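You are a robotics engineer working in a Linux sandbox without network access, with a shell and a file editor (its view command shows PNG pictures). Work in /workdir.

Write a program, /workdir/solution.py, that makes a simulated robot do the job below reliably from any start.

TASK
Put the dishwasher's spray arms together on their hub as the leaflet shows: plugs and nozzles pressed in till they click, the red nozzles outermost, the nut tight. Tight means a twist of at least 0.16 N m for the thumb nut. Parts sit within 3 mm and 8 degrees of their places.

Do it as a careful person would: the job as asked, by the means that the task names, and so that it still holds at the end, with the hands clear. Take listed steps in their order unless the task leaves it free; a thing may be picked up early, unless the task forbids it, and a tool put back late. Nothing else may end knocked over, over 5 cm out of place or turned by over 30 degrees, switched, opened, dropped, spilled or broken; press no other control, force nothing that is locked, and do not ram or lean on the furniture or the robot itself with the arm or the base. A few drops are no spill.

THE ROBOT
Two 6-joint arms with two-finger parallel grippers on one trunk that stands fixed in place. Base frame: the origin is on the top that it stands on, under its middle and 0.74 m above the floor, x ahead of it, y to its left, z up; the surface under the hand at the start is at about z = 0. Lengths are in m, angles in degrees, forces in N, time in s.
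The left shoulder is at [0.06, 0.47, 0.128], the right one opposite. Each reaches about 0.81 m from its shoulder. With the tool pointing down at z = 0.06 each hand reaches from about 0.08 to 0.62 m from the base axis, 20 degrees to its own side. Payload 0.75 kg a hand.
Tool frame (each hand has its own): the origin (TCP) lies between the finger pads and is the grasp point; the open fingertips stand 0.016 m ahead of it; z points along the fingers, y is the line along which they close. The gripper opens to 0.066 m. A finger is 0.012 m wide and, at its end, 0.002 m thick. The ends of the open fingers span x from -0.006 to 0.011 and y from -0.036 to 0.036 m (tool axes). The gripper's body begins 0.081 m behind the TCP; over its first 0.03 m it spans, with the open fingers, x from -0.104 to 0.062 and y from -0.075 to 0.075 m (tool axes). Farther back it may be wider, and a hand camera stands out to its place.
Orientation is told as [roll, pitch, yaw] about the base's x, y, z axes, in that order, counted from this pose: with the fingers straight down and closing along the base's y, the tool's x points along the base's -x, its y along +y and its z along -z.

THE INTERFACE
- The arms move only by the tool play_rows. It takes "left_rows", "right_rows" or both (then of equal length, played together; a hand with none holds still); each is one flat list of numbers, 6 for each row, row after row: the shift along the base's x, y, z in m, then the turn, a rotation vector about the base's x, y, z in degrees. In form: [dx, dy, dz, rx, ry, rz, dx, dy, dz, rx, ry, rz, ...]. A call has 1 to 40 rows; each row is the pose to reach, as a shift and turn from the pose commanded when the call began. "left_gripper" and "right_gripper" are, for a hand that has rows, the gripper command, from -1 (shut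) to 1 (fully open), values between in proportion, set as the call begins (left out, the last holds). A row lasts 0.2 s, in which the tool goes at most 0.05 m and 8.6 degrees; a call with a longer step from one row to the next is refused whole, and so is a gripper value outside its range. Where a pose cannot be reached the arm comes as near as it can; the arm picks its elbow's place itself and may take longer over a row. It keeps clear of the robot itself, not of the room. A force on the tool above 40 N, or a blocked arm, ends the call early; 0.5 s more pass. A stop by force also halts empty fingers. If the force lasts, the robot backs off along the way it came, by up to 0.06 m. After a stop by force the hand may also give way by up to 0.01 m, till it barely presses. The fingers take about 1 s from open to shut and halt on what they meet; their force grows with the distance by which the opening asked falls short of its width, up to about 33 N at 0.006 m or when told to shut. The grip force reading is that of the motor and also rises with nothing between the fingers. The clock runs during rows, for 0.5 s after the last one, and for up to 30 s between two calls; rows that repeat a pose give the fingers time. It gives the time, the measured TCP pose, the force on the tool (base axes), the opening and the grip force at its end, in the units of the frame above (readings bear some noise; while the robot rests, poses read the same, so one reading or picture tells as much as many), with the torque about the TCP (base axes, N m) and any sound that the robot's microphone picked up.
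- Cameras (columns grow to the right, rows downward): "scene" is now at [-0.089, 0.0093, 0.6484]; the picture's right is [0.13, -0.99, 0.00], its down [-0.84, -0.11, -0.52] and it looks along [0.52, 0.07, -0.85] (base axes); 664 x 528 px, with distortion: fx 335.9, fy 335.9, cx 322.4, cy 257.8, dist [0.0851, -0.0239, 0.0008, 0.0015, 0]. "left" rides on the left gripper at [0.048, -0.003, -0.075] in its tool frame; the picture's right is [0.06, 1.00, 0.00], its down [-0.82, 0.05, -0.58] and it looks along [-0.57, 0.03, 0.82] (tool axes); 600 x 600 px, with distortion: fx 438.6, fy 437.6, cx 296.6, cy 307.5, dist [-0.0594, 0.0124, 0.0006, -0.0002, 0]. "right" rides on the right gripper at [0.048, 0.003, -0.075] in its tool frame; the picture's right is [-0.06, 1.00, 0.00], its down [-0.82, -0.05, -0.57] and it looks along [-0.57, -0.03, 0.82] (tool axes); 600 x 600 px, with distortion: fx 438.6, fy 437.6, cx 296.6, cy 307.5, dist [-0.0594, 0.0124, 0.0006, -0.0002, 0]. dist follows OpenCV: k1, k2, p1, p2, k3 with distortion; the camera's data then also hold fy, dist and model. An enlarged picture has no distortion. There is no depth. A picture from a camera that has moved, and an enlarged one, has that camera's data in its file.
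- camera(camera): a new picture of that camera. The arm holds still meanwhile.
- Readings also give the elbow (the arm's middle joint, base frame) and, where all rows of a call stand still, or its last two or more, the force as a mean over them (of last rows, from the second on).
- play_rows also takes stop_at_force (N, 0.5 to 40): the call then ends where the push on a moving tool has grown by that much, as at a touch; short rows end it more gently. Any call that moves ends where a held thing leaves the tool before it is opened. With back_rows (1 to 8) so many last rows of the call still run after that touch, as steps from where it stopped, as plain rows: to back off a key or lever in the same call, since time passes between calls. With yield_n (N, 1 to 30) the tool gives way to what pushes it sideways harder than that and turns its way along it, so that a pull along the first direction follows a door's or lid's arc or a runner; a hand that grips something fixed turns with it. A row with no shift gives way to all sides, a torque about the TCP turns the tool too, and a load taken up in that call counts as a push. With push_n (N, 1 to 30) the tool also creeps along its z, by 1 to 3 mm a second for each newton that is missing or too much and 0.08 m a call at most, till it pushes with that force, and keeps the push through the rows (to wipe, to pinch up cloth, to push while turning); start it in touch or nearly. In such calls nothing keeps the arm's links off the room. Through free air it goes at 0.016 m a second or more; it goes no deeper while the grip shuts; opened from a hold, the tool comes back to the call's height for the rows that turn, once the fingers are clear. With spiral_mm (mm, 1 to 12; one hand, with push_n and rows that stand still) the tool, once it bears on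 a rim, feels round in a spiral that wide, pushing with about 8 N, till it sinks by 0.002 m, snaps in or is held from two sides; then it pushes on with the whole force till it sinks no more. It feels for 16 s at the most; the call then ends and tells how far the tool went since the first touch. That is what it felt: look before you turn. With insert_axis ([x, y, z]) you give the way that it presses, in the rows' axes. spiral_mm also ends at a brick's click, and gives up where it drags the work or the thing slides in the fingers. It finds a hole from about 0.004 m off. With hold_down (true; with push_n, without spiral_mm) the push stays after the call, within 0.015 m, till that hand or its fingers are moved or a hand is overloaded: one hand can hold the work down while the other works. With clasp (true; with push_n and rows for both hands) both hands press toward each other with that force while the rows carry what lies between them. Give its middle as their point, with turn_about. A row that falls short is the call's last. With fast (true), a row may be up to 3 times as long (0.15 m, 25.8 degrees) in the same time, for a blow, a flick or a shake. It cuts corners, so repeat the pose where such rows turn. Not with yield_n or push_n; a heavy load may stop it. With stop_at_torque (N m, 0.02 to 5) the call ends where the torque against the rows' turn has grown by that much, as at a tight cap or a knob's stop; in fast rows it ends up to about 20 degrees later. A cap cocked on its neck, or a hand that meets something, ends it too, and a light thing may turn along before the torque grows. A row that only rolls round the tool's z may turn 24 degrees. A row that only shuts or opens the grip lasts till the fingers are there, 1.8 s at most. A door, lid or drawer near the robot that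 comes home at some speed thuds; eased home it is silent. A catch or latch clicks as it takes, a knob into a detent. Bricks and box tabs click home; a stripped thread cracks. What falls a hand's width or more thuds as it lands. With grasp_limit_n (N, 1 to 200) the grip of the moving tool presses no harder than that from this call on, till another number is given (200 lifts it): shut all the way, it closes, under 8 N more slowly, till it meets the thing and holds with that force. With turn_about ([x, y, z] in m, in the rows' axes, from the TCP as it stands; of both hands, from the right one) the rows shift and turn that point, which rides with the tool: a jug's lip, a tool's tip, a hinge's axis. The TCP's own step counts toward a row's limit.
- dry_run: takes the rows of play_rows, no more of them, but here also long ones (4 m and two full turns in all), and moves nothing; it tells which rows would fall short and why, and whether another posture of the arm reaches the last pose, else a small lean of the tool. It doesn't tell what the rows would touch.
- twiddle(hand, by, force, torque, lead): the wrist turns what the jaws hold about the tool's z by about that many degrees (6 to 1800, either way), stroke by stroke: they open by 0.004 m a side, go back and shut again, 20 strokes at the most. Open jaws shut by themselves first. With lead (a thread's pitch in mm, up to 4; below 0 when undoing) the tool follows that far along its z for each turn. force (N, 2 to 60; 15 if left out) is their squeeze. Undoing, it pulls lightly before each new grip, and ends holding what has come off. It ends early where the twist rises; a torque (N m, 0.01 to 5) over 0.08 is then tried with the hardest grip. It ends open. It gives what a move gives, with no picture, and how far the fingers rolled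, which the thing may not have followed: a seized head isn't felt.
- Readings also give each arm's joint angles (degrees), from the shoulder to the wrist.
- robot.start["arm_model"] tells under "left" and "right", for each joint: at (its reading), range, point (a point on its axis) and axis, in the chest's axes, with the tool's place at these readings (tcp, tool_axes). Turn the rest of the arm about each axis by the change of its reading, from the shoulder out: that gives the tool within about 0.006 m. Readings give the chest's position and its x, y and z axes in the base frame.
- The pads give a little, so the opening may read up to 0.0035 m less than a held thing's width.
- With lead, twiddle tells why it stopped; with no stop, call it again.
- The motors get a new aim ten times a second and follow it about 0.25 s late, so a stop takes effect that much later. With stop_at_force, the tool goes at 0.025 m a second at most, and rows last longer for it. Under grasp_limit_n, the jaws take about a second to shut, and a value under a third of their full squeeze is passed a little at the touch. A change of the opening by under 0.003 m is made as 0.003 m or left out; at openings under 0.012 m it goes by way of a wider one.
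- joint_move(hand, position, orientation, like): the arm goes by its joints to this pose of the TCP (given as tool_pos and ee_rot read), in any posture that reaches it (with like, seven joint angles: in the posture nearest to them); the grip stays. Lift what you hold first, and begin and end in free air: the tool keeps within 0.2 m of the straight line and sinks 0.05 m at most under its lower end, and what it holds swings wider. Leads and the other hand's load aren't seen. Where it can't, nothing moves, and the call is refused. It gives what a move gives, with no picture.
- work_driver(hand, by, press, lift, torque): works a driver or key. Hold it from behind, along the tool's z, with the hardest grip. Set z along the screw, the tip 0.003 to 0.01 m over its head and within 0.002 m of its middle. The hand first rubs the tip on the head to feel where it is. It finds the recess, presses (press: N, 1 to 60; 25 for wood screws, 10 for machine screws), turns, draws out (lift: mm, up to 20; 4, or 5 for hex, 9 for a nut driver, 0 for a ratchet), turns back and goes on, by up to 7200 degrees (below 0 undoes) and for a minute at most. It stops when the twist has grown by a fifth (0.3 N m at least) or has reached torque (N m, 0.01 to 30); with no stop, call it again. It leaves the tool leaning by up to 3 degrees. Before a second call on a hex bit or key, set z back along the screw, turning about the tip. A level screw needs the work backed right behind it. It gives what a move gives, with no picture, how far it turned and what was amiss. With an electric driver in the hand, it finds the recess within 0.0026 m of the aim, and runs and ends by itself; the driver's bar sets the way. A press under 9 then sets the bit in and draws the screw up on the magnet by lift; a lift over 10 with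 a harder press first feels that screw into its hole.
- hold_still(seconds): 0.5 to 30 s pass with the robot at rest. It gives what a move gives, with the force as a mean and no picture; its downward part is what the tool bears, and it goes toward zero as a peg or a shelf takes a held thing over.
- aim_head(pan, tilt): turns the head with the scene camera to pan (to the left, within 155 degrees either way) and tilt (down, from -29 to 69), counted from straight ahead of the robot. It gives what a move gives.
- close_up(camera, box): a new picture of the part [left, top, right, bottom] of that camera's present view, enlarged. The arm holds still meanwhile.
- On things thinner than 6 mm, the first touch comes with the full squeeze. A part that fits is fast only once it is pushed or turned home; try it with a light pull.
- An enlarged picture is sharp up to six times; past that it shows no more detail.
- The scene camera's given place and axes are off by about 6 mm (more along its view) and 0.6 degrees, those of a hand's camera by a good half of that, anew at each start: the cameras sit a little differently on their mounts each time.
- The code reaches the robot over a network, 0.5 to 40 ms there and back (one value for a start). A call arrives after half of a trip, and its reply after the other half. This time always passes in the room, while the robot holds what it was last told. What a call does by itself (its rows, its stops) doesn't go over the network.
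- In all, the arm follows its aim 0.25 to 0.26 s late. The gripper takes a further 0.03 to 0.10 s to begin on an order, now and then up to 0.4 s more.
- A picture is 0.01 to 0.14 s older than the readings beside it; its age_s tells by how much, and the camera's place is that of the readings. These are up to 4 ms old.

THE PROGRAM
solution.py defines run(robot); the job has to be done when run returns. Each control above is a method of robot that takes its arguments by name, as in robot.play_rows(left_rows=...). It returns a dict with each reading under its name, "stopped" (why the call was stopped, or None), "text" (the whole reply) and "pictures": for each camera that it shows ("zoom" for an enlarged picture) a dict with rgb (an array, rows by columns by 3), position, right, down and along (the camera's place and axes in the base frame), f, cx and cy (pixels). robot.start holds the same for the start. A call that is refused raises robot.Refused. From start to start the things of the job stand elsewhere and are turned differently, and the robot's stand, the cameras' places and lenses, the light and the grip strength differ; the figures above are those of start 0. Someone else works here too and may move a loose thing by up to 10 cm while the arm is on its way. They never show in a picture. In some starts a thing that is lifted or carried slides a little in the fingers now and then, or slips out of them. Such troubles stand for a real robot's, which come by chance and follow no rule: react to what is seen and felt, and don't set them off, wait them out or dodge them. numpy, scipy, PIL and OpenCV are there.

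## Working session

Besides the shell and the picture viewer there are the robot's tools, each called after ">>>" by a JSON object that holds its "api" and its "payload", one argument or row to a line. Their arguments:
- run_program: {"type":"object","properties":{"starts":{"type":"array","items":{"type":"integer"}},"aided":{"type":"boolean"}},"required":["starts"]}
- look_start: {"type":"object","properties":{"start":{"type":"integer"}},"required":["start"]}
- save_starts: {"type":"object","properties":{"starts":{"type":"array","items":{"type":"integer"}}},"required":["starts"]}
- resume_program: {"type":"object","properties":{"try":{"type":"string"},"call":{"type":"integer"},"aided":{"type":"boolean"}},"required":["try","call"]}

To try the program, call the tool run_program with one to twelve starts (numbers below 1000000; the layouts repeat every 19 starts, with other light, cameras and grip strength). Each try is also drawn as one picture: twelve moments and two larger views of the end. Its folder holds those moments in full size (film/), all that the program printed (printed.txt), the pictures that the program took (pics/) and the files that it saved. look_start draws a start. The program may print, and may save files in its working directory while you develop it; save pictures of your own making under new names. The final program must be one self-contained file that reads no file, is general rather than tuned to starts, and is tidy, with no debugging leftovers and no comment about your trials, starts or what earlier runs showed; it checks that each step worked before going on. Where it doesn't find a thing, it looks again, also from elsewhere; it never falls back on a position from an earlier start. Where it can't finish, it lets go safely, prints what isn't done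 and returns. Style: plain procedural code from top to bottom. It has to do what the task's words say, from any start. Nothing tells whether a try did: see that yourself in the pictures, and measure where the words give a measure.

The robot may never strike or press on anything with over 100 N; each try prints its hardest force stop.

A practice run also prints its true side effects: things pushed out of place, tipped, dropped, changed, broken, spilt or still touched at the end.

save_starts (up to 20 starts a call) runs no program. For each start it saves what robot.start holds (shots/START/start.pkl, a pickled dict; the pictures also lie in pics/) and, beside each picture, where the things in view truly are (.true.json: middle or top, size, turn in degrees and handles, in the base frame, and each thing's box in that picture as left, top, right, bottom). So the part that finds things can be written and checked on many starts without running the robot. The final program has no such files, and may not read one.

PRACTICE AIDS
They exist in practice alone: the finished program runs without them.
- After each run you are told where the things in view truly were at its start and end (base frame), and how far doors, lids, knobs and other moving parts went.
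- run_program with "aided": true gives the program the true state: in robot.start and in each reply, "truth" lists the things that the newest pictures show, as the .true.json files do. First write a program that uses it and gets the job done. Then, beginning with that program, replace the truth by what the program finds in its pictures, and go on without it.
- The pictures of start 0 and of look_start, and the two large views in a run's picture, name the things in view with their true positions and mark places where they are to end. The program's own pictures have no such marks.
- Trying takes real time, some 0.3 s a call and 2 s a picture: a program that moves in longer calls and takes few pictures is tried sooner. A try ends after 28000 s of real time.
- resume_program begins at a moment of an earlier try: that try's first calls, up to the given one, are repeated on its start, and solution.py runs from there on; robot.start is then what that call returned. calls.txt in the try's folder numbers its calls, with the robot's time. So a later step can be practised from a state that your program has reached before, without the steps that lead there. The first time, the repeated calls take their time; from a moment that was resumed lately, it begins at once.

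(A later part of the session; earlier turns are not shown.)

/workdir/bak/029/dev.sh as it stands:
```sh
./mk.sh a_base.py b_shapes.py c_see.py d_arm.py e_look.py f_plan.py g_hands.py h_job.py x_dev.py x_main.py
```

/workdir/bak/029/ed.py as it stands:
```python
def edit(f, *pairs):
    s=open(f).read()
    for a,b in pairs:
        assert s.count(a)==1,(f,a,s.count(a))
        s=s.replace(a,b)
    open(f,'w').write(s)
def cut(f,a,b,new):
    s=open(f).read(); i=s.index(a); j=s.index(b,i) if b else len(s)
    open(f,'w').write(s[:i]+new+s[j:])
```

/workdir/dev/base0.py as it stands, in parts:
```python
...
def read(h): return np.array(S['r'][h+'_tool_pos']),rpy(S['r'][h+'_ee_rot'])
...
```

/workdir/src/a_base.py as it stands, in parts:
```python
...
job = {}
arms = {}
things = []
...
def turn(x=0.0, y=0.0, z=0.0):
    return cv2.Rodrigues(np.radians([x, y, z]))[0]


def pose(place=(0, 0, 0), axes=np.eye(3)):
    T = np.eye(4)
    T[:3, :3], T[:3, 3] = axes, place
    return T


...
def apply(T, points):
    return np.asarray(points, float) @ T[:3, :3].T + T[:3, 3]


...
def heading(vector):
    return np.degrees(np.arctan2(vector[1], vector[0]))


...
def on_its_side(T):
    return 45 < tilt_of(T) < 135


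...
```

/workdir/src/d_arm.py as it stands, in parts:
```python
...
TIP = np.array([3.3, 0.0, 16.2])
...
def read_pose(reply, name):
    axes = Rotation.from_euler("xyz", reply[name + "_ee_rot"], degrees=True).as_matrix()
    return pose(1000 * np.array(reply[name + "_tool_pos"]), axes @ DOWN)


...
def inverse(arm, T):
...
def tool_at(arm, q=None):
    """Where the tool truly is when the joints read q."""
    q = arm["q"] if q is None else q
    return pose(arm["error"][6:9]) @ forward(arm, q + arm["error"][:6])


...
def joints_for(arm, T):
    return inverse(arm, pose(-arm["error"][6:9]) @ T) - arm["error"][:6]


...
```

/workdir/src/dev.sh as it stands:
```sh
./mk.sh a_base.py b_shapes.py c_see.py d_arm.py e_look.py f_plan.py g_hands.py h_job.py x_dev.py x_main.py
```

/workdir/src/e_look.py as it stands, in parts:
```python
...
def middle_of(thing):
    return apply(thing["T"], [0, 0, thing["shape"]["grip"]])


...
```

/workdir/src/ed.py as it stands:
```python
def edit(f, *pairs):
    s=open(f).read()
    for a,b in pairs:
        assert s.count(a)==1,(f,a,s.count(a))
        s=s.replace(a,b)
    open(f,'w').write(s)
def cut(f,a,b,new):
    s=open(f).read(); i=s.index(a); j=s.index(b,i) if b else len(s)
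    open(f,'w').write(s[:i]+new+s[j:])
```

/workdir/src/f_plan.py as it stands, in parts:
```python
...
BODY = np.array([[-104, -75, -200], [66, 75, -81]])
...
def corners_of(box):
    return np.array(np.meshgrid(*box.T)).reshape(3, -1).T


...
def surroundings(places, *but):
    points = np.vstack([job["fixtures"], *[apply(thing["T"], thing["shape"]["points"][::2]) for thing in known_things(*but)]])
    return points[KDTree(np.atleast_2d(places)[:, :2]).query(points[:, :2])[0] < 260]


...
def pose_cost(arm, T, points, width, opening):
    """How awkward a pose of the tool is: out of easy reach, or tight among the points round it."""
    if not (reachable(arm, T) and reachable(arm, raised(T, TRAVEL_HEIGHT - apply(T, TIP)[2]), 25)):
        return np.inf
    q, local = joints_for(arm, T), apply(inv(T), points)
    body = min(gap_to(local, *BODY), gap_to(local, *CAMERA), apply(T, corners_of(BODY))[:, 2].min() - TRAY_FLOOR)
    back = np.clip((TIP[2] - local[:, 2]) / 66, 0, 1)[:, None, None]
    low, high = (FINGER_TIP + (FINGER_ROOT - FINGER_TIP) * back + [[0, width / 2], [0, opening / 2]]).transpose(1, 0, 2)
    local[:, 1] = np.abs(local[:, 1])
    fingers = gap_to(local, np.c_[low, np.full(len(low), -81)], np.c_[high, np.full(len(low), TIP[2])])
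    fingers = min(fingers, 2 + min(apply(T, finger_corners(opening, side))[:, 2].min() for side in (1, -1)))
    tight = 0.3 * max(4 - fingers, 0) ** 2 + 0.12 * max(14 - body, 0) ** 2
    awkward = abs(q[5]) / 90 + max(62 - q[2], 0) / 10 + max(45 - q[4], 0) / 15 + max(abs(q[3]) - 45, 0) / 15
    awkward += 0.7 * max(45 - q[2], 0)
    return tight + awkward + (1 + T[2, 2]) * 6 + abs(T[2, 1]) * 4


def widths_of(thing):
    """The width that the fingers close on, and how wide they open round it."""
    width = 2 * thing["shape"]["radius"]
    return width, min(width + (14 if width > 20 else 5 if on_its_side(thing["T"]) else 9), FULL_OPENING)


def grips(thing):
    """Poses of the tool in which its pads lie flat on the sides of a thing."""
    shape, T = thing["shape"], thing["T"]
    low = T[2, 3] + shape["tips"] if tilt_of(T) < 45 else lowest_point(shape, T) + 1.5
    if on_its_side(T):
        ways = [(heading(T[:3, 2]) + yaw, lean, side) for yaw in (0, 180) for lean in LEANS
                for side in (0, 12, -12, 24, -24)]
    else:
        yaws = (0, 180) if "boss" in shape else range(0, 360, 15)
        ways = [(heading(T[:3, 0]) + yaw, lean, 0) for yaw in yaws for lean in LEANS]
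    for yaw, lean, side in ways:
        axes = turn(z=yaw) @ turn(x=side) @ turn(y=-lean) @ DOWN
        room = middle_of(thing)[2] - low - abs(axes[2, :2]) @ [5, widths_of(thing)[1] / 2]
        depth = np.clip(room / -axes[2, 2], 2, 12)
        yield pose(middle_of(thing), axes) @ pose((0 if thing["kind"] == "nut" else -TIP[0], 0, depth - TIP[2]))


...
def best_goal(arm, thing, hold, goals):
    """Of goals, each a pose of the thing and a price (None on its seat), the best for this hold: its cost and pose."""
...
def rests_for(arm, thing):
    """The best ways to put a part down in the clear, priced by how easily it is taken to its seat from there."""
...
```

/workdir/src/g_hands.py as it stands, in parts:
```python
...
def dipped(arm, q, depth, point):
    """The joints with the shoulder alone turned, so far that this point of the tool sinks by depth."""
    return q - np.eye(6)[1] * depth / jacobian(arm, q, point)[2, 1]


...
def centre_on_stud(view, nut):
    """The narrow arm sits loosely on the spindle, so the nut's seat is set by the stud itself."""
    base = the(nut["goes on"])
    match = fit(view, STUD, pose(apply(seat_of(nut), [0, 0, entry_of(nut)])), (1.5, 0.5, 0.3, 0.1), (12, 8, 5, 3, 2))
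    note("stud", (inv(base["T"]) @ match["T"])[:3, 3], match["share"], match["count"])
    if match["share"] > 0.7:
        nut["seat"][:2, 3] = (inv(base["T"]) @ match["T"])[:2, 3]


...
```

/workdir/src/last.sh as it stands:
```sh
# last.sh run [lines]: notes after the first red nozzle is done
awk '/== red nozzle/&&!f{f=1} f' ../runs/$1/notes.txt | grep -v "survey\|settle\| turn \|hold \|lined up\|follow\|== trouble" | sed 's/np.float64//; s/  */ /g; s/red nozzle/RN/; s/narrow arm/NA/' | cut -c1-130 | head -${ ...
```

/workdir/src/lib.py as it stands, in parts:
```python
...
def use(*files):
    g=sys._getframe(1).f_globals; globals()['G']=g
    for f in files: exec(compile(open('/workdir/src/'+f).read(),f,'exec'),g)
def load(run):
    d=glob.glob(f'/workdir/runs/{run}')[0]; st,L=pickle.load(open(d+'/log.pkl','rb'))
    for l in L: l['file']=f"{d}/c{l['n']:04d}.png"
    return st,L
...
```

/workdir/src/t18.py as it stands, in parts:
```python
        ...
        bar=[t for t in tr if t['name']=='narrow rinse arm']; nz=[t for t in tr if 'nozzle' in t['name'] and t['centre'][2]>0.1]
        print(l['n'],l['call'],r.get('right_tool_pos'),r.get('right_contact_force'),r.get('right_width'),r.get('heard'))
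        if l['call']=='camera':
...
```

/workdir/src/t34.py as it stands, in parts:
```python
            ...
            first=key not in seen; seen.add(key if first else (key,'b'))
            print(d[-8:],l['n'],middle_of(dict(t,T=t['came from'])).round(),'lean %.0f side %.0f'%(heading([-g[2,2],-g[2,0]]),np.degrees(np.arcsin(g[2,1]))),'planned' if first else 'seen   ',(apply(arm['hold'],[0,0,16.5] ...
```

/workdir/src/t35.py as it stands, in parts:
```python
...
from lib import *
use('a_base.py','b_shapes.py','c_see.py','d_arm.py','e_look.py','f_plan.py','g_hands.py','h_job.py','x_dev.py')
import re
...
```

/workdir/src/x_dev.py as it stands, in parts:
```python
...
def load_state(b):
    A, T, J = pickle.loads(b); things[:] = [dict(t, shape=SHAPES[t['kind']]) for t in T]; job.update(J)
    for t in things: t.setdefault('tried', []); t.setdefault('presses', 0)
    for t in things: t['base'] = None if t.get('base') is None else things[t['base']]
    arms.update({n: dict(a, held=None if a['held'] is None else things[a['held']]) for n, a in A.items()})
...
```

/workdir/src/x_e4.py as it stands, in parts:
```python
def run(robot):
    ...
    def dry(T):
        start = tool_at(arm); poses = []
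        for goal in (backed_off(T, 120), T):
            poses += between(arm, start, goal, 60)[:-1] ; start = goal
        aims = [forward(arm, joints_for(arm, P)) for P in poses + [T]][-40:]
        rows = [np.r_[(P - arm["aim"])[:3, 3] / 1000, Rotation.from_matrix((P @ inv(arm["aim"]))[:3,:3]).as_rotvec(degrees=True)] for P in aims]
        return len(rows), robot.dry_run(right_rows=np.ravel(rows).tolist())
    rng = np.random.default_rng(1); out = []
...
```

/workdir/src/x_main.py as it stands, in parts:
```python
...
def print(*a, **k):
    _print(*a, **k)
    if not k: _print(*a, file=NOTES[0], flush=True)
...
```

>>> {"api": "resume_program", "payload": {
  "try": "029_start17",
  "call": 522,
  "aided": true
}}

```text
start 17: the program ran to its end; ended at 900 s after 132 calls; force stops 0; side effects: none; picture: runs/031_start17/film.png
truly, at the start (base frame, m): spray arm hub middle [0.348, -0.054, 0.073], turned 124.0 degrees; bearing ring middle [0.263, 0.188, 0.01], turned -85.0 degrees; wide wash arm middle [0.319, 0.356, 0.019], turned 5.0 degrees; spacer bush middle [0.452, 0.205, 0.015], turned 115.0 degrees; narrow rinse arm middle [0.327, 0.271, 0.016], turned 5.0 degrees; flush plug middle [0.443, -0.255, 0.017], turned -90.0 degrees; flush plug middle [0.444, -0.335, 0.017], turned -90.0 degrees; white nozzle middle [0.258, -0.257, 0.018], turned -90.0 degrees; white nozzle middle [0.259, -0.337, 0.018], turned -90.0 degrees; white nozzle middle [0.349, -0.416, 0.018], turned -90.0 degrees; white nozzle middle [0.348, -0.256, 0.018], turned -90.0 degrees; red nozzle middle [0.18, -0.423, 0.009], turned -104.0 degrees; red nozzle middle [0.349, -0.336, 0.018], turned -90.0 degrees; thumb nut middle [0.444, -0.415, 0.015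], turned -90.0 degrees; nozzle tray middle [0.359, -0.341, 0.007], turned -90.0 degrees; spray arm leaflet middle [0.634, 0.328, 0.133], turned -87.0 degrees
truly, at the end (base frame, m): spray arm hub middle [0.266, -0.038, 0.073], turned 125.0 degrees; bearing ring middle [0.266, -0.038, 0.055], turned -40.0 degrees; wide wash arm middle [0.266, -0.038, 0.073], turned -30.0 degrees; spacer bush middle [0.266, -0.037, 0.097], turned 71.0 degrees; narrow rinse arm middle [0.266, -0.037, 0.118], turned -24.0 degrees; flush plug middle [0.368, -0.097, 0.082], turned -59.0 degrees; flush plug middle [0.164, 0.021, 0.082], turned -61.0 degrees; white nozzle middle [0.31, -0.057, 0.129], turned -70.0 degrees; white nozzle middle [0.222, -0.018, 0.129], turned -115.0 degrees; white nozzle middle [0.19, -0.003, 0.129], turned -2.0 degrees; white nozzle middle [0.343, -0.072, 0.129], turned -67.0 degrees; red nozzle middle [0.18, -0.423, 0.009], turned -104.0 degrees; red nozzle middle [0.375, -0.086, 0.129], turned -57.0 degrees; thumb nut middle [0.266, -0.038, 0.141], turned -39.0 degrees; nozzle tray middle [0.359, -0.341, 0.007], turned -89.0 degrees; blue t-shirt middle [0.478, -0.607, 0.049], its own corners (two of the hem, then the upper outer ends) [[0.596, -0.61, 0.007], [0.453, -0.621, 0.006], [0.593, -0.542, 0.006], [0.551, -0.671, 0.006]], the middle of its top edge [0.341, -0.584, 0.009], 12% lying open
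restored /workdir/runs/029_start17/cp_0532.pkl
Trying again, as there is no way to take the red nozzle as it lies.
Trying again, as there is no way to take the red nozzle as it lies.
Trying again, as there is no way to take the red nozzle as it lies.
Trying again, as there is no way to take the red nozzle as it lies.
Trying again, as there is no way to take the red nozzle as it lies.
Trying again, as there is no way to take the red nozzle as it lies.
Trying again, as there is no way to take the red nozzle as it lies.
Trying again, as there is no way to take the red nozzle as it lies.
Giving up: the tries are used up.
Not fitted: red nozzle
calls 132 sim 900.0 real 117
```

```bash
cd /workdir/runs; d=$(ls -d 031*); sed 's/np.float64//; s/  */ /g; s/red nozzle/RN/; s/narrow arm/NA/' $d/notes.txt | cut -c1-140 | grep -v "survey\|settle" | head -90
```

```text
restored /workdir/runs/029_start17/cp_0532.pkl
 [3] grip RN right inf None
 [3] grip RN left inf None
 [3] rests [6.07 6.08 2.18 2.22 2.23 2.23 2.23 2.24 2.25 2.25 2.26 2.27]
Trying again, as there is no way to take the RN as it lies.
 [11] == trouble: call 543 t 835.0
 [18] turn NA 0.0 0.26
 [18] turn wide arm 0.0 0.28
 [21] grip RN right inf None
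 [21] grip RN left inf None
 [21] rests [6.07 6.08 2.19 2.23 2.24 2.24 2.24 2.25 2.26 2.26 2.27 2.3 ]
Trying again, as there is no way to take the RN as it lies.
 [29] == trouble: call 561 t 847.5
 [35] turn NA 0.0 0.26
 [35] turn wide arm 0.0 0.28
 [38] grip RN right inf None
 [38] grip RN left inf None
 [38] rests [6.07 6.08 2.19 2.23 2.24 2.24 2.24 2.25 2.26 2.26 2.27 2.3 ]
Trying again, as there is no way to take the RN as it lies.
 [46] == trouble: call 578 t 855.1
 [52] turn NA 0.0 0.26
 [52] turn wide arm 0.0 0.28
 [55] grip RN right inf None
 [55] grip RN left inf None
 [55] rests [6.07 6.08 2.19 2.23 2.24 2.24 2.24 2.25 2.26 2.26 2.27 2.3 ]
Trying again, as there is no way to take the RN as it lies.
 [63] == trouble: call 595 t 862.7
 [69] turn NA 0.0 0.26
 [69] turn wide arm 0.0 0.28
 [72] grip RN right inf None
 [72] grip RN left inf None
 [72] rests [6.07 6.08 2.19 2.23 2.24 2.24 2.24 2.25 2.26 2.26 2.27 2.3 ]
Trying again, as there is no way to take the RN as it lies.
 [80] == trouble: call 612 t 870.6
 [86] turn NA 0.0 0.26
 [86] turn wide arm 0.0 0.28
 [89] grip RN right inf None
 [89] grip RN left inf None
 [89] rests [6.07 6.08 2.19 2.23 2.24 2.24 2.24 2.25 2.26 2.26 2.27 2.3 ]
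Trying again, as there is no way to take the RN as it lies.
 [97] == trouble: call 629 t 878.5
 [103] turn NA 0.0 0.26
 [103] turn wide arm 0.0 0.28
 [106] grip RN right inf None
 [106] grip RN left inf None
 [106] rests [6.07 6.08 2.19 2.23 2.24 2.24 2.24 2.25 2.26 2.26 2.27 2.3 ]
Trying again, as there is no way to take the RN as it lies.
 [114] == trouble: call 646 t 886.4
 [120] turn NA 0.0 0.26
 [120] turn wide arm 0.0 0.28
 [123] grip RN right inf None
 [123] grip RN left inf None
 [123] rests [6.07 6.08 2.19 2.23 2.24 2.24 2.24 2.25 2.26 2.26 2.27 2.3 ]
Trying again, as there is no way to take the RN as it lies.
 [131] == trouble: call 663 t 894.2
Giving up: the tries are used up.
Not fitted: RN
calls 132 sim 900.0 real 117
```

```bash
cd /workdir/src; cat > t36.py <<'E'
import sys,glob; sys.path.insert(0,'/workdir/src')
from lib import *
use('a_base.py','b_shapes.py','c_see.py','d_arm.py','e_look.py','f_plan.py','g_hands.py','h_job.py','x_dev.py')
st,L=load('031_start17')
for l in L[:10]:
    print(l['n'],l['call'],l['reply'].get('right_width'),l['reply']['text'][:400].replace('\n',' | ') if l['call']=='dry_run' else '')
load_state(open('/workdir/runs/029_start17/cp_0532.pkl','rb').read())
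arm=arms['right']; thing=things[-1]; points=surroundings(middle_of(thing),thing); print(middle_of(thing),heading(thing['T'][:3,2]))
rests=rests_for(arm,thing)
for T in grips(thing):
    c=pose_cost(arm,T,points,*widths_of(thing))
    if c<20:
        hold=inv(T)@thing['T']; print('lean %.0f side %.0f'%(heading([-T[2,2],-T[2,0]]),np.degrees(np.arcsin(T[2,1]))),round(c,1),joints_for(arm,T).round(),round(best_goal(arm,thing,hold,rests)[0],1), norm((apply(T,[0,0,-80])-arm['shoulder'])[:2]).round())
E
python3 t36.py
```

```text
1 play_rows 0.0214 
2 dry_run None right hand would fall short: row 14 (row 14: the arm would meet the robot's body; short by 0.008 m and 0.0 degrees; no clear posture reaches the last pose from here; it does with the tool turned by [2.0, 12.0, -8.0] degrees about the base axes)
3 dry_run None right hand would fall short: row 14 (row 14: the arm would meet the robot's body; short by 0.022 m and 0.0 degrees; no clear posture reaches the last pose from here)
4 dry_run None right hand would fall short: row 7 (row 7: the arm would meet the robot's body; short by 0.004 m and 0.0 degrees; no clear posture reaches the last pose from here; it does with the tool turned by [-6.0, 14.0, 2.0] degrees about the base axes)
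5 dry_run None right hand would fall short: row 7 (row 7: the arm would meet the robot's body; short by 0.005 m and 0.0 degrees; no clear posture reaches the last pose from here; it does with the tool turned by [3.0, 13.0, -6.0] degrees about the base axes)
6 dry_run None right hand would fall short: row 15 (row 15: the arm would meet the robot's body; short by 0.011 m and 0.0 degrees; no clear posture reaches the last pose from here; it does with the tool turned by [5.0, 14.0, -3.0] degrees about the base axes)
7 dry_run None right hand would fall short: row 7 (row 7: the arm would meet the robot's body; short by 0.006 m and 0.0 degrees; no clear posture reaches the last pose from here; it does with the tool turned by [-12.0, 5.0, 7.0] degrees about the base axes)
8 dry_run None right hand would fall short: row 14 (row 14: the arm would meet the robot's body; short by 0.008 m and 0.0 degrees; no clear posture reaches the last pose from here; it does with the tool turned by [3.0, 13.0, -6.0] degrees about the base axes)
9 dry_run None right hand would fall short: row 14 (row 14: the arm would meet the robot's body; short by 0.008 m and 0.0 degrees; no clear posture reaches the last pose from here; it does with the tool turned by [2.0, 12.0, -8.0] degrees about the base axes)
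10 dry_run None right hand would fall short: row 15 (row 15: the arm would meet the robot's body; short by 0.02 m and 0.0 degrees; no clear posture reaches the last pose from here; it does with the tool turned by [6.0, 14.0, 0.0] degrees about the base axes)
[ 185.25 -418.23    8.47] 74.97673689883582
lean -0 side 24 8.6 [ -7.  -8. 148. -13.  65.  69.] 3.4 169.0
lean -12 side 24 7.7 [-17.  -4. 144.  -6.  68.  56.] 3.3 179.0
lean -24 side 24 8.1 [-26.   2. 141.   0.  72.  46.] 3.6 189.0
lean -0 side -24 11.3 [  -5.   -8.  148.  -13.   65. -110.] 3.5 166.0
lean 12 side -24 8.4 [ -15.   -5.  145.   -5.   68. -123.] 3.9 176.0
lean 24 side -24 8.9 [ -24.    1.  141.    1.   73. -133.] 4.4 186.0
lean 35 side -24 10.2 [ -31.    7.  138.    5.   77. -140.] 5.0 194.0
lean 44 side -12 16.9 [ -42.    8.  139.   11.   78. -157.] 17.0 190.0
```

```bash
cd /workdir/src; cat > t36.py <<'E'
import sys,glob; sys.path.insert(0,'/workdir/src')
from lib import *
use('a_base.py','b_shapes.py','c_see.py','d_arm.py','e_look.py','f_plan.py','g_hands.py','h_job.py','x_dev.py')
load_state(open('/workdir/runs/029_start17/cp_0532.pkl','rb').read()); arm=arms['right']
for run_ in '031_start17','030_start17':
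    st,L=load(run_); aim=arm['aim']
    for l in L[:75 if '030' in run_ else 12]:
        if 'right_rows' not in l['kw']: continue
        R=np.reshape(l['kw']['right_rows'],(-1,6)); Ts=[pose(aim[:3,3]+1000*x[:3],turn(*x[3:])@aim[:3,:3]) for x in R]
        if l['call']=='play_rows': aim=Ts[-1]; print('w',l['reply']['right_width']); continue
        if l['n']<36: print(l['n'],len(R),apply(Ts[-1],TIP).round(1),inverse(arm,Ts[-1]).round(),l['reply']['text'][:100].replace('right hand would fall short: ','').replace("the arm would meet the robot's",''))
E
python3 t36.py
```

```text
w 0.0214
2 14 [ 171.6 -420.5   11.8] [ -32.    7.  139.    5.   77. -140.] row 14 (row 14:  body; short by 0.008 m a
3 14 [ 170.4 -424.2   11.5] [ -42.    8.  140.   11.   78. -157.] row 14 (row 14:  body; short by 0.022 m a
4 7 [ 174.1 -416.6   11.5] [-17.  -4. 145.  -6.  68.  56.] row 7 (row 7:  body; short by 0.004 m and
5 7 [ 172.1 -418.8   11.6] [-26.   2. 141.   0.  72.  46.] row 7 (row 7:  body; short by 0.005 m and
6 15 [ 174.9 -416.5   11.2] [ -15.   -5.  145.   -5.   68. -123.] row 15 (row 15:  body; short by 0.011 m a
7 7 [ 176.8 -414.5   11.2] [ -6.  -8. 148. -13.  65.  69.] row 7 (row 7:  body; short by 0.006 m and
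8 14 [ 172.8 -418.7   11.3] [ -24.    1.  142.    1.   72. -133.] row 14 (row 14:  body; short by 0.008 m a
9 14 [ 171.6 -420.5   11.8] [ -32.    7.  139.    5.   77. -140.] row 14 (row 14:  body; short by 0.008 m a
10 15 [ 177.8 -414.5   11.1] [  -5.   -9.  149.  -13.   65. -110.] row 15 (row 15:  body; short by 0.02 m an
11 14 [ 170.4 -424.2   11.5] [ -42.    8.  140.   11.   78. -157.] row 14 (row 14:  body; short by 0.022 m a
w 0.0315Traceback (most recent call last):
  File "/workdir/src/t36.py", line 6, in <module>
    st,L=load(run_); aim=arm['aim']
         ~~~~^^^^^^
  File "/workdir/src/lib.py", line 6, in load
    d=glob.glob(f'/workdir/runs/{run}')[0]; st,L=pickle.load(open(d+'/log.pkl','rb'))
                                                             ~~~~^^^^^^^^^^^^^^^^^^^
FileNotFoundError: [Errno 2] No such file or directory: '/workdir/runs/030_start17/log.pkl'
```

```bash
cd /workdir/src; python3 - <<'E'
from ed import *
edit('f_plan.py',
('for side in (0, 12, -12, 24, -24)]','for side in range(-36, 37, 12)]'),
('''abs(T[2, 1]) * 4
''','''4 * abs(T[2, 1]) + 30 * T[2, 1] ** 4
'''),('(1 + T[2, 2]) * 6 +','6 * (1 + T[2, 2]) +'))
E
sh dev.sh
```

```text
(no output)
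```

>>> {"api": "resume_program", "payload": {
  "try": "029_start17",
  "call": 522,
  "aided": true
}}

```text
start 17: the program ran to its end; ended at 993 s after 180 calls; force stops 5, the hardest at 60 N; side effects: none; picture: runs/032_start17/film.png
truly, at the start (base frame, m): spray arm hub middle [0.348, -0.054, 0.073], turned 124.0 degrees; bearing ring middle [0.263, 0.188, 0.01], turned -85.0 degrees; wide wash arm middle [0.319, 0.356, 0.019], turned 5.0 degrees; spacer bush middle [0.452, 0.205, 0.015], turned 115.0 degrees; narrow rinse arm middle [0.327, 0.271, 0.016], turned 5.0 degrees; flush plug middle [0.443, -0.255, 0.017], turned -90.0 degrees; flush plug middle [0.444, -0.335, 0.017], turned -90.0 degrees; white nozzle middle [0.258, -0.257, 0.018], turned -90.0 degrees; white nozzle middle [0.259, -0.337, 0.018], turned -90.0 degrees; white nozzle middle [0.349, -0.416, 0.018], turned -90.0 degrees; white nozzle middle [0.348, -0.256, 0.018], turned -90.0 degrees; red nozzle middle [0.18, -0.423, 0.009], turned -104.0 degrees; red nozzle middle [0.349, -0.336, 0.018], turned -90.0 degrees; thumb nut middle [0.444, -0.415, 0.015], turned -90.0 degrees; nozzle tray middle [0.359, -0.341, 0.007], turned -90.0 degrees; spray arm leaflet middle [0.634, 0.328, 0.133], turned -87.0 degrees
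truly, at the end (base frame, m): spray arm hub middle [0.266, -0.038, 0.073], turned 125.0 degrees; bearing ring middle [0.266, -0.038, 0.055], turned -40.0 degrees; wide wash arm middle [0.266, -0.038, 0.073], turned -30.0 degrees; spacer bush middle [0.266, -0.037, 0.097], turned 71.0 degrees; narrow rinse arm middle [0.266, -0.037, 0.118], turned -24.0 degrees; flush plug middle [0.368, -0.097, 0.082], turned -59.0 degrees; flush plug middle [0.164, 0.021, 0.082], turned -61.0 degrees; white nozzle middle [0.31, -0.057, 0.129], turned -70.0 degrees; white nozzle middle [0.222, -0.018, 0.129], turned -115.0 degrees; white nozzle middle [0.19, -0.003, 0.129], turned -2.0 degrees; white nozzle middle [0.343, -0.072, 0.129], turned -67.0 degrees; red nozzle middle [0.176, -0.422, 0.009], turned 166.0 degrees; red nozzle middle [0.375, -0.086, 0.129], turned -57.0 degrees; thumb nut middle [0.266, -0.038, 0.141], turned -39.0 degrees; nozzle tray middle [0.355, -0.342, 0.007], turned -90.0 degrees; blue t-shirt middle [0.478, -0.607, 0.049], its own corners (two of the hem, then the upper outer ends) [[0.596, -0.61, 0.007], [0.453, -0.621, 0.006], [0.593, -0.542, 0.006], [0.551, -0.671, 0.006]], the middle of its top edge [0.341, -0.584, 0.009], 12% lying open
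restored /workdir/runs/031_start17/cp_0543.pkl
Trying again, as there is no way to take the red nozzle as it lies.
  [36] STOP stopped in row 4 (right hand): the force on the tool passed its limit at 48 N (the readings are from after the stop); the commanded pose is now the measured one
Trying again, as the right arm was stopped: stopped in row 4 (right hand): the force on the tool passed its limit at 48 N (the readings are from after the stop); the commanded pose is now the measured one.
  [62] STOP stopped in row 4 (right hand): the force on the tool passed its limit at 60 N (the readings are from after the stop); the commanded pose is now the measured one
Trying again, as the right arm was stopped: stopped in row 4 (right hand): the force on the tool passed its limit at 60 N (the readings are from after the stop); the commanded pose is now the measured one.
  [86] STOP stopped in row 6 (right hand): the force on the tool passed its limit at 40 N (the readings are from after the stop); the commanded pose is now the measured one
Trying again, as the right arm was stopped: stopped in row 6 (right hand): the force on the tool passed its limit at 40 N (the readings are from after the stop); the commanded pose is now the measured one.
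  [113] STOP stopped in row 5 (right hand): the force on the tool passed its limit at 44 N (the readings are from after the stop); the commanded pose is now the measured one
Trying again, as the right arm was stopped: stopped in row 5 (right hand): the force on the tool passed its limit at 44 N (the readings are from after the stop); the commanded pose is now the measured one.
  [139] STOP stopped in row 4 (right hand): the force on the tool passed its limit at 42 N (the readings are from after the stop); the commanded pose is now the measured one
Trying again, as the right arm was stopped: stopped in row 4 (right hand): the force on the tool passed its limit at 42 N (the readings are from after the stop); the commanded pose is now the measured one.
Trying again, as there is no way to take the red nozzle as it lies.
Trying again, as there is no way to take the red nozzle as it lies.
Giving up: the tries are used up.
Not fitted: red nozzle
calls 180 sim 992.7 real 178
```

```bash
cd /workdir/runs; d=$(ls -d 032*); sed 's/np.float64//; s/  */ /g; s/red nozzle/RN/; s/narrow arm/NA/' $d/notes.txt | cut -c1-140 | grep -v "survey\| turn " | head -70
```

```text
restored /workdir/runs/031_start17/cp_0543.pkl
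 [2] grip RN right inf None
 [2] grip RN left inf None
 [2] rests [6.07 6.08 2.18 2.22 2.23 2.23 2.23 2.24 2.25 2.26 2.29 2.29]
Trying again, as there is no way to take the RN as it lies.
 [12] == trouble: call 555 t 834.0
 [22] grip RN right inf None
 [22] grip RN left inf None
 [22] rests [6.07 6.08 2.19 2.23 2.24 2.24 2.24 2.25 2.26 2.27 2.3 2.36]
 [32] spot RN [ 2.01 2.32 -0.66] [-0.46 0.12 0.36] 0.78 78
 [34] spot RN [-0.26 0.35 -0.41] [ 1.86 -0.49 -0.89] 0.7 70
 [36] STOP stopped in row 4 (right hand): the force on the tool passed its limit at 48 N (the readings are from after the stop); the command
Trying again, as the right arm was stopped: stopped in row 4 (right hand): the force on the tool passed its limit at 48 N (the readings are 
 [36] == trouble: call 579 t 864.0
 [47] grip RN right inf None
 [47] grip RN left inf None
 [47] rests [6.07 6.08 2.19 2.23 2.24 2.24 2.24 2.25 2.26 2.27 2.3 2.36]
 [58] spot RN [ 1.72 2.54 -0.93] [-0.34 0.09 0.02] 0.8 80
 [60] spot RN [-0.07 0.14 -0.69] [ 2.65 -0.72 -0.65] 0.72 72
 [62] STOP stopped in row 4 (right hand): the force on the tool passed its limit at 60 N (the readings are from after the stop); the command
Trying again, as the right arm was stopped: stopped in row 4 (right hand): the force on the tool passed its limit at 60 N (the readings are 
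 [62] == trouble: call 605 t 888.9
 [73] grip RN right inf None
 [73] grip RN left inf None
 [73] rests [6.07 6.08 2.19 2.23 2.24 2.24 2.24 2.25 2.26 2.27 2.3 2.36]
 [82] spot RN [ 1.59 2.24 -0.63] [-1.51 0.4 1.69] 0.89 86
 [84] spot RN [ 0.4 0.03 -0.04] [ 0.5 -0.12 -0.15] 0.87 81
 [86] STOP stopped in row 6 (right hand): the force on the tool passed its limit at 40 N (the readings are from after the stop); the command
Trying again, as the right arm was stopped: stopped in row 6 (right hand): the force on the tool passed its limit at 40 N (the readings are 
 [86] == trouble: call 629 t 914.6
 [97] grip RN right inf None
 [97] grip RN left inf None
 [97] rests [6.07 6.08 2.19 2.23 2.24 2.24 2.24 2.25 2.26 2.27 2.3 2.36]
 [109] spot RN [ 1.64 2.59 -1.43] [-0.33 0.09 0.53] 0.76 77
 [111] spot RN [ 0.05 -0.03 -0.13] [ 2.25 -0.59 -1.16] 0.73 73
 [113] STOP stopped in row 5 (right hand): the force on the tool passed its limit at 44 N (the readings are from after the stop); the comman
Trying again, as the right arm was stopped: stopped in row 5 (right hand): the force on the tool passed its limit at 44 N (the readings are 
 [113] == trouble: call 656 t 940.4
 [124] grip RN right inf None
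 [124] grip RN left inf None
 [124] rests [6.07 6.08 2.19 2.23 2.24 2.24 2.24 2.25 2.26 2.27 2.3 2.36]
 [134] spot RN [ 1.69 2.3 -0.59] [-1.41 0.38 1.81] 0.81 79
 [136] spot RN [0.32 0.22 0.2 ] [ 0.53 -0.13 -0.53] 0.77 70
 [139] STOP stopped in row 4 (right hand): the force on the tool passed its limit at 42 N (the readings are from after the stop); the comman
Trying again, as the right arm was stopped: stopped in row 4 (right hand): the force on the tool passed its limit at 42 N (the readings are 
 [139] == trouble: call 682 t 967.9
 [150] grip RN right inf None
 [150] grip RN left inf None
 [150] rests [6.07 6.08 2.19 2.23 2.24 2.24 2.24 2.25 2.26 2.27 2.3 2.36]
Trying again, as there is no way to take the RN as it lies.
 [160] == trouble: call 703 t 977.5
 [169] grip RN right inf None
 [169] grip RN left inf None
 [169] rests [6.07 6.08 2.19 2.23 2.24 2.24 2.24 2.25 2.26 2.27 2.3 2.36]
Trying again, as there is no way to take the RN as it lies.
 [179] == trouble: call 722 t 986.3
Giving up: the tries are used up.
Not fitted: RN
calls 180 sim 992.7 real 178
```

```bash
cd /workdir/src; cat > t36.py <<'E'
import sys,glob; sys.path.insert(0,'/workdir/src')
from lib import *
use('a_base.py','b_shapes.py','c_see.py','d_arm.py','e_look.py','f_plan.py','g_hands.py','h_job.py','x_dev.py')
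st,L=load('032_start17'); byn={l['n']:l for l in L}
for n in (36,62,86,113,139):
    load_state(byn[n-2]['state']); arm=arms['right']; t=things[-1]; g=t['tried'][-1]; points=surroundings(middle_of(t),t)
    print(n,'lean %.0f side %.0f'%(heading([-g[2,2],-g[2,0]]),np.degrees(np.arcsin(g[2,1]))),'cost',round(pose_cost(arm,g,points,17,22),1),'tip',apply(g,TIP).round(1),joints_for(arm,g).round(),'body z',apply(g,corners_of(BODY))[:,2].min().round(1),'axes',g[:3,:3].T.round(2).tolist())
    for k in (n-1,n):
        r=byn[k]['reply']; q=inverse(arm,read_pose(r,'right')); print('   ',k,apply(tool_at(arm,q),TIP).round(1),r['right_contact_force'],r['right_wrist_torque'],r['right_width'])
print(byn[36]['reply']['text'][:700]); print(job['trays'][0])
E
python3 t36.py; python3 v.py 032_start17 32 34 84; ls ../runs/032_start17/film | head -20
```

```text
36 lean -12 side 36 cost 12.7 tip [ 183.5 -419.6    6.9] [-12.   5. 139.  -9.  75.  64.] body z 21.7 axes [[-0.14, -0.98, 0.17], [-0.78, 0.21, 0.59], [-0.61, -0.05, -0.79]]
    35 [ 195.9 -417.2   20.7] [0.3, 0.5, 0.4] [0.0, 0.01, 0.0] 0.0223
    36 [ 195.  -417.2   17.3] [-1.3, -0.5, 5.4] [-0.03, -0.19, 0.05] 0.0218
62 lean -12 side 36 cost 12.7 tip [ 183.5 -419.6    6.9] [-12.   5. 139.  -9.  75.  64.] body z 21.7 axes [[-0.14, -0.98, 0.17], [-0.78, 0.21, 0.59], [-0.61, -0.05, -0.79]]
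    61 [ 196.1 -417.    19.8] [0.2, 1.0, 1.8] [-0.02, 0.17, 0.06] 0.0216
    62 [ 194.7 -417.6   17.5] [-1.3, 1.3, 3.6] [-0.03, -0.25, 0.05] 0.0209
86 lean 24 side -36 cost 16.2 tip [ 183.5 -420.     7. ] [ -20.    9.  136.   -2.   79. -124.] body z 14.1 axes [[0.01, 0.94, -0.33], [0.78, -0.21, -0.59], [-0.62, -0.25, -0.74]]
    85 [ 195.7 -415.3   18.3] [-0.7, -0.4, -1.4] [0.09, -0.12, 0.01] 0.0218
    86 [ 194.6 -415.4   12.9] [0.6, -0.1, 6.1] [0.13, -0.31, 0.06] 0.0209
113 lean -12 side 36 cost 12.7 tip [ 183.5 -419.6    6.9] [-12.   5. 139.  -9.  75.  64.] body z 21.7 axes [[-0.14, -0.98, 0.17], [-0.78, 0.21, 0.59], [-0.61, -0.05, -0.79]]
    112 [ 196.4 -417.7   19.5] [0.1, 1.2, 1.5] [-0.01, 0.14, 0.03] 0.0223
    113 [ 194.1 -417.1   12. ] [1.3, 0.6, 10.0] [-0.02, -0.31, 0.11] 0.0214
00_834s.png
01_845s.png
02_845s.png
03_871s.png
04_896s.png
05_922s.png
06_922s.png
07_947s.png
08_975s.png
09_984s.png
10_984s.png
11_993s.pngTraceback (most recent call last):
  File "/workdir/src/t36.py", line 6, in <module>
    load_state(byn[n-2]['state']); arm=arms['right']; t=things[-1]; g=t['tried'][-1]; points=surroundings(middle_of(t),t)
    ~~~~~~~~~~^^^^^^^^^^^^^^^^^^^
  File "x_dev.py", line 13, in load_state
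    A, T, J = pickle.loads(b); things[:] = [dict(t, shape=SHAPES[t['kind']]) for t in T]; job.update(J)
              ~~~~~~~~~~~~^^^
TypeError: a bytes-like object is required, not 'NoneType'
```

View /tmp/a.png

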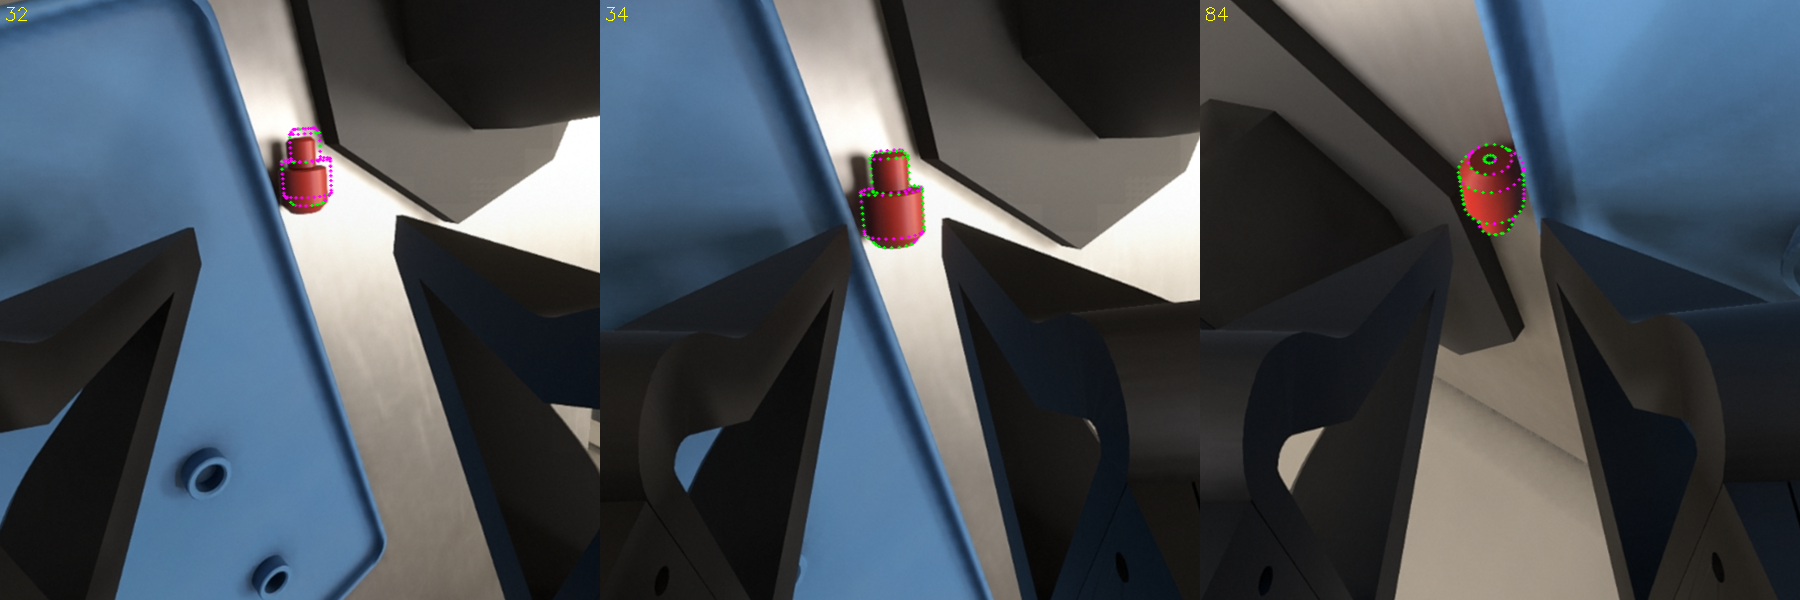

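```bash
cd /workdir/src; cat > t37.py <<'E'
import sys,glob; sys.path.insert(0,'/workdir/src')
from lib import *
use('a_base.py','b_shapes.py','c_see.py','d_arm.py','e_look.py','f_plan.py','g_hands.py','h_job.py','x_dev.py')
for d in sorted(glob.glob('/workdir/runs/029*')):
    st,L=load(d.split('/')[-1]); l=[l for l in L if l['state'] and l['kw'].get('camera')=='right'][12]; load_state(l['state'])
    t=[x for x in st['truth'] if x['name']=='nozzle tray'][0]; T=pose(1000*np.array(t['centre']),turn(z=t['yaw'])); 
    b=apply(inv(T),np.c_[job['trays'][0],np.zeros(4)])[:,:2]; s=500*np.array(t['size'][:2])
    # frame offset of the right arm's estimates
    pl=[x for x in things if x['kind']=='red nozzle' and on_its_side(x['T'])][0]; tr=[x for x in st['truth'] if x['name']=='red nozzle' and x['tilt']>45][0]
    off=apply(pl['T'],[0,0,12.45])-1000*np.array(tr['centre']); nl=apply(inv(T),1000*np.array(tr['centre']))
    print(d[-8:],t['size'],'yaw',t['yaw'],'edges err',(np.sort(b,axis=0)[[0,1,2,3]]-np.array([-s,-s,s,s])).T.round(0).tolist(),'frame',(off@T[:3,:3]).round(0)[:2],'nozzle to edge',(abs(nl[:2])-s).round(0))
E
python3 t37.py; python3 - <<'E'
import json
for s in range(19):
    T=json.load(open(f'/workdir/shots/{s}/pics/000_scene.true.json')); T=T if isinstance(T,list) else T['things']
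    import numpy as np
    tr=[x for x in T if x['name']=='nozzle tray'][0]; n=[x for x in T if x['name']=='red nozzle' and x['tilt']>45][0]; a=np.radians(tr['yaw']); d=1000*(np.array(n['centre'])-tr['centre'])[:2]
    print(s,n['centre'],n['yaw'],'to edge',(abs(np.array([d@[np.cos(a),np.sin(a)],d@[-np.sin(a),np.cos(a)]]))-500*np.array(tr['size'][:2])).round(0),'shoulder',round(np.hypot(1000*n['centre'][0]-60,1000*n['centre'][1]+470)),[ (x['name'],x['centre'],x['size'],x['yaw']) for x in T if 'basket' in x['name']])
E
```

```text
9_start1 [0.29, 0.33, 0.013] yaw -93.0 edges err [[7.0, 9.0, 13.0, 15.0], [-0.0, 1.0, 7.0, 9.0]] frame [10. -2.] nozzle to edge [-18. -81.]
_start11 [0.29, 0.33, 0.013] yaw -90.0 edges err [[-14.0, -14.0, -16.0, -16.0], [7.0, 7.0, 5.0, 5.0]] frame [-7.  3.] nozzle to edge [-26. -70.]
_start12 [0.29, 0.33, 0.013] yaw -88.0 edges err [[3.0, 4.0, 4.0, 6.0], [-0.0, 1.0, -0.0, 1.0]] frame [10. -4.] nozzle to edge [-97. -17.]
_start13 [0.29, 0.33, 0.013] yaw -79.0 edges err [[-8.0, -6.0, -4.0, -3.0], [8.0, 10.0, 15.0, 16.0]] frame [-5.  5.] nozzle to edge [-58. -18.]
_start14 [0.29, 0.33, 0.013] yaw -90.0 edges err [[-14.0, -14.0, -16.0, -16.0], [12.0, 12.0, 10.0, 10.0]] frame [-8.  9.] nozzle to edge [ 41. -39.]
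_start15 [0.29, 0.33, 0.013] yaw -91.0 edges err [[-11.0, -10.0, -11.0, -11.0], [4.0, 4.0, 3.0, 3.0]] frame [-1.  0.] nozzle to edge [-81. -26.]
_start16 [0.29, 0.33, 0.013] yaw -88.0 edges err [[-10.0, -6.0, -8.0, -4.0], [7.0, 11.0, 11.0, 15.0]] frame [-3.  5.] nozzle to edge [-106.  -41.]
_start17 [0.29, 0.33, 0.013] yaw -90.0 edges err [[-8.0, -8.0, -2.0, -2.0], [8.0, 8.0, 10.0, 10.0]] frame [-1.  4.] nozzle to edge [-63.  14.]
_start18 [0.29, 0.33, 0.013] yaw -87.0 edges err [[-8.0, -7.0, -2.0, -1.0], [11.0, 11.0, 19.0, 20.0]] frame [1. 7.] nozzle to edge [-42.  47.]
9_start5 [0.29, 0.33, 0.013] yaw -91.0 edges err [[3.0, 9.0, 13.0, 19.0], [16.0, 21.0, 18.0, 23.0]] frame [13. 17.] nozzle to edge [-40. -44.]
9_start7 [0.29, 0.33, 0.013] yaw -90.0 edges err [[-17.0, -17.0, -15.0, -15.0], [8.0, 8.0, 6.0, 6.0]] frame [-11.   0.] nozzle to edge [-21. -74.]
9_start9 [0.29, 0.33, 0.013] yaw -87.0 edges err [[-5.0, -2.0, -2.0, 1.0], [12.0, 15.0, 18.0, 21.0]] frame [-0.  8.] nozzle to edge [-73. -41.]
0 [0.261, -0.369, 0.014] -179.0 to edge [-18. -50.] shoulder 225 []
1 [0.272, -0.41, 0.014] -112.0 to edge [-18. -81.] shoulder 220 []
2 [0.249, -0.408, 0.014] -105.0 to edge [-22. -60.] shoulder 199 []
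3 [0.272, -0.38, 0.014] -61.0 to edge [-48. -40.] shoulder 230 []
4 [0.173, -0.379, 0.009] -116.0 to edge [-108.   43.] shoulder 145 []
5 [0.274, -0.43, 0.014] 151.0 to edge [-40. -44.] shoulder 218 []
6 [0.248, -0.508, 0.014] -162.0 to edge [-27. -43.] shoulder 192 []
7 [0.244, -0.406, 0.014] 165.0 to edge [-21. -74.] shoulder 195 []
8 [0.256, -0.485, 0.014] -132.0 to edge [-42. -80.] shoulder 197 []
9 [0.214, -0.349, 0.014] -63.0 to edge [-73. -41.] shoulder 196 []
10 [0.239, -0.503, 0.014] -84.0 to edge [-31. -26.] shoulder 182 []
11 [0.265, -0.498, 0.014] 59.0 to edge [-26. -70.] shoulder 207 []
12 [0.191, -0.337, 0.014] -98.0 to edge [-97. -17.] shoulder 187 []
13 [0.235, -0.383, 0.014] 84.0 to edge [-58. -18.] shoulder 195 []
14 [0.229, -0.577, 0.009] -131.0 to edge [ 41. -39.] shoulder 200 []
15 [0.224, -0.303, 0.014] -110.0 to edge [-81. -26.] shoulder 234 []
16 [0.246, -0.334, 0.014] -70.0 to edge [-106.  -41.] shoulder 230 []
17 [0.18, -0.423, 0.009] -104.0 to edge [-63.  14.] shoulder 129 []
18 [0.167, -0.4, 0.009] -117.0 to edge [-42.  47.] shoulder 128 []
```

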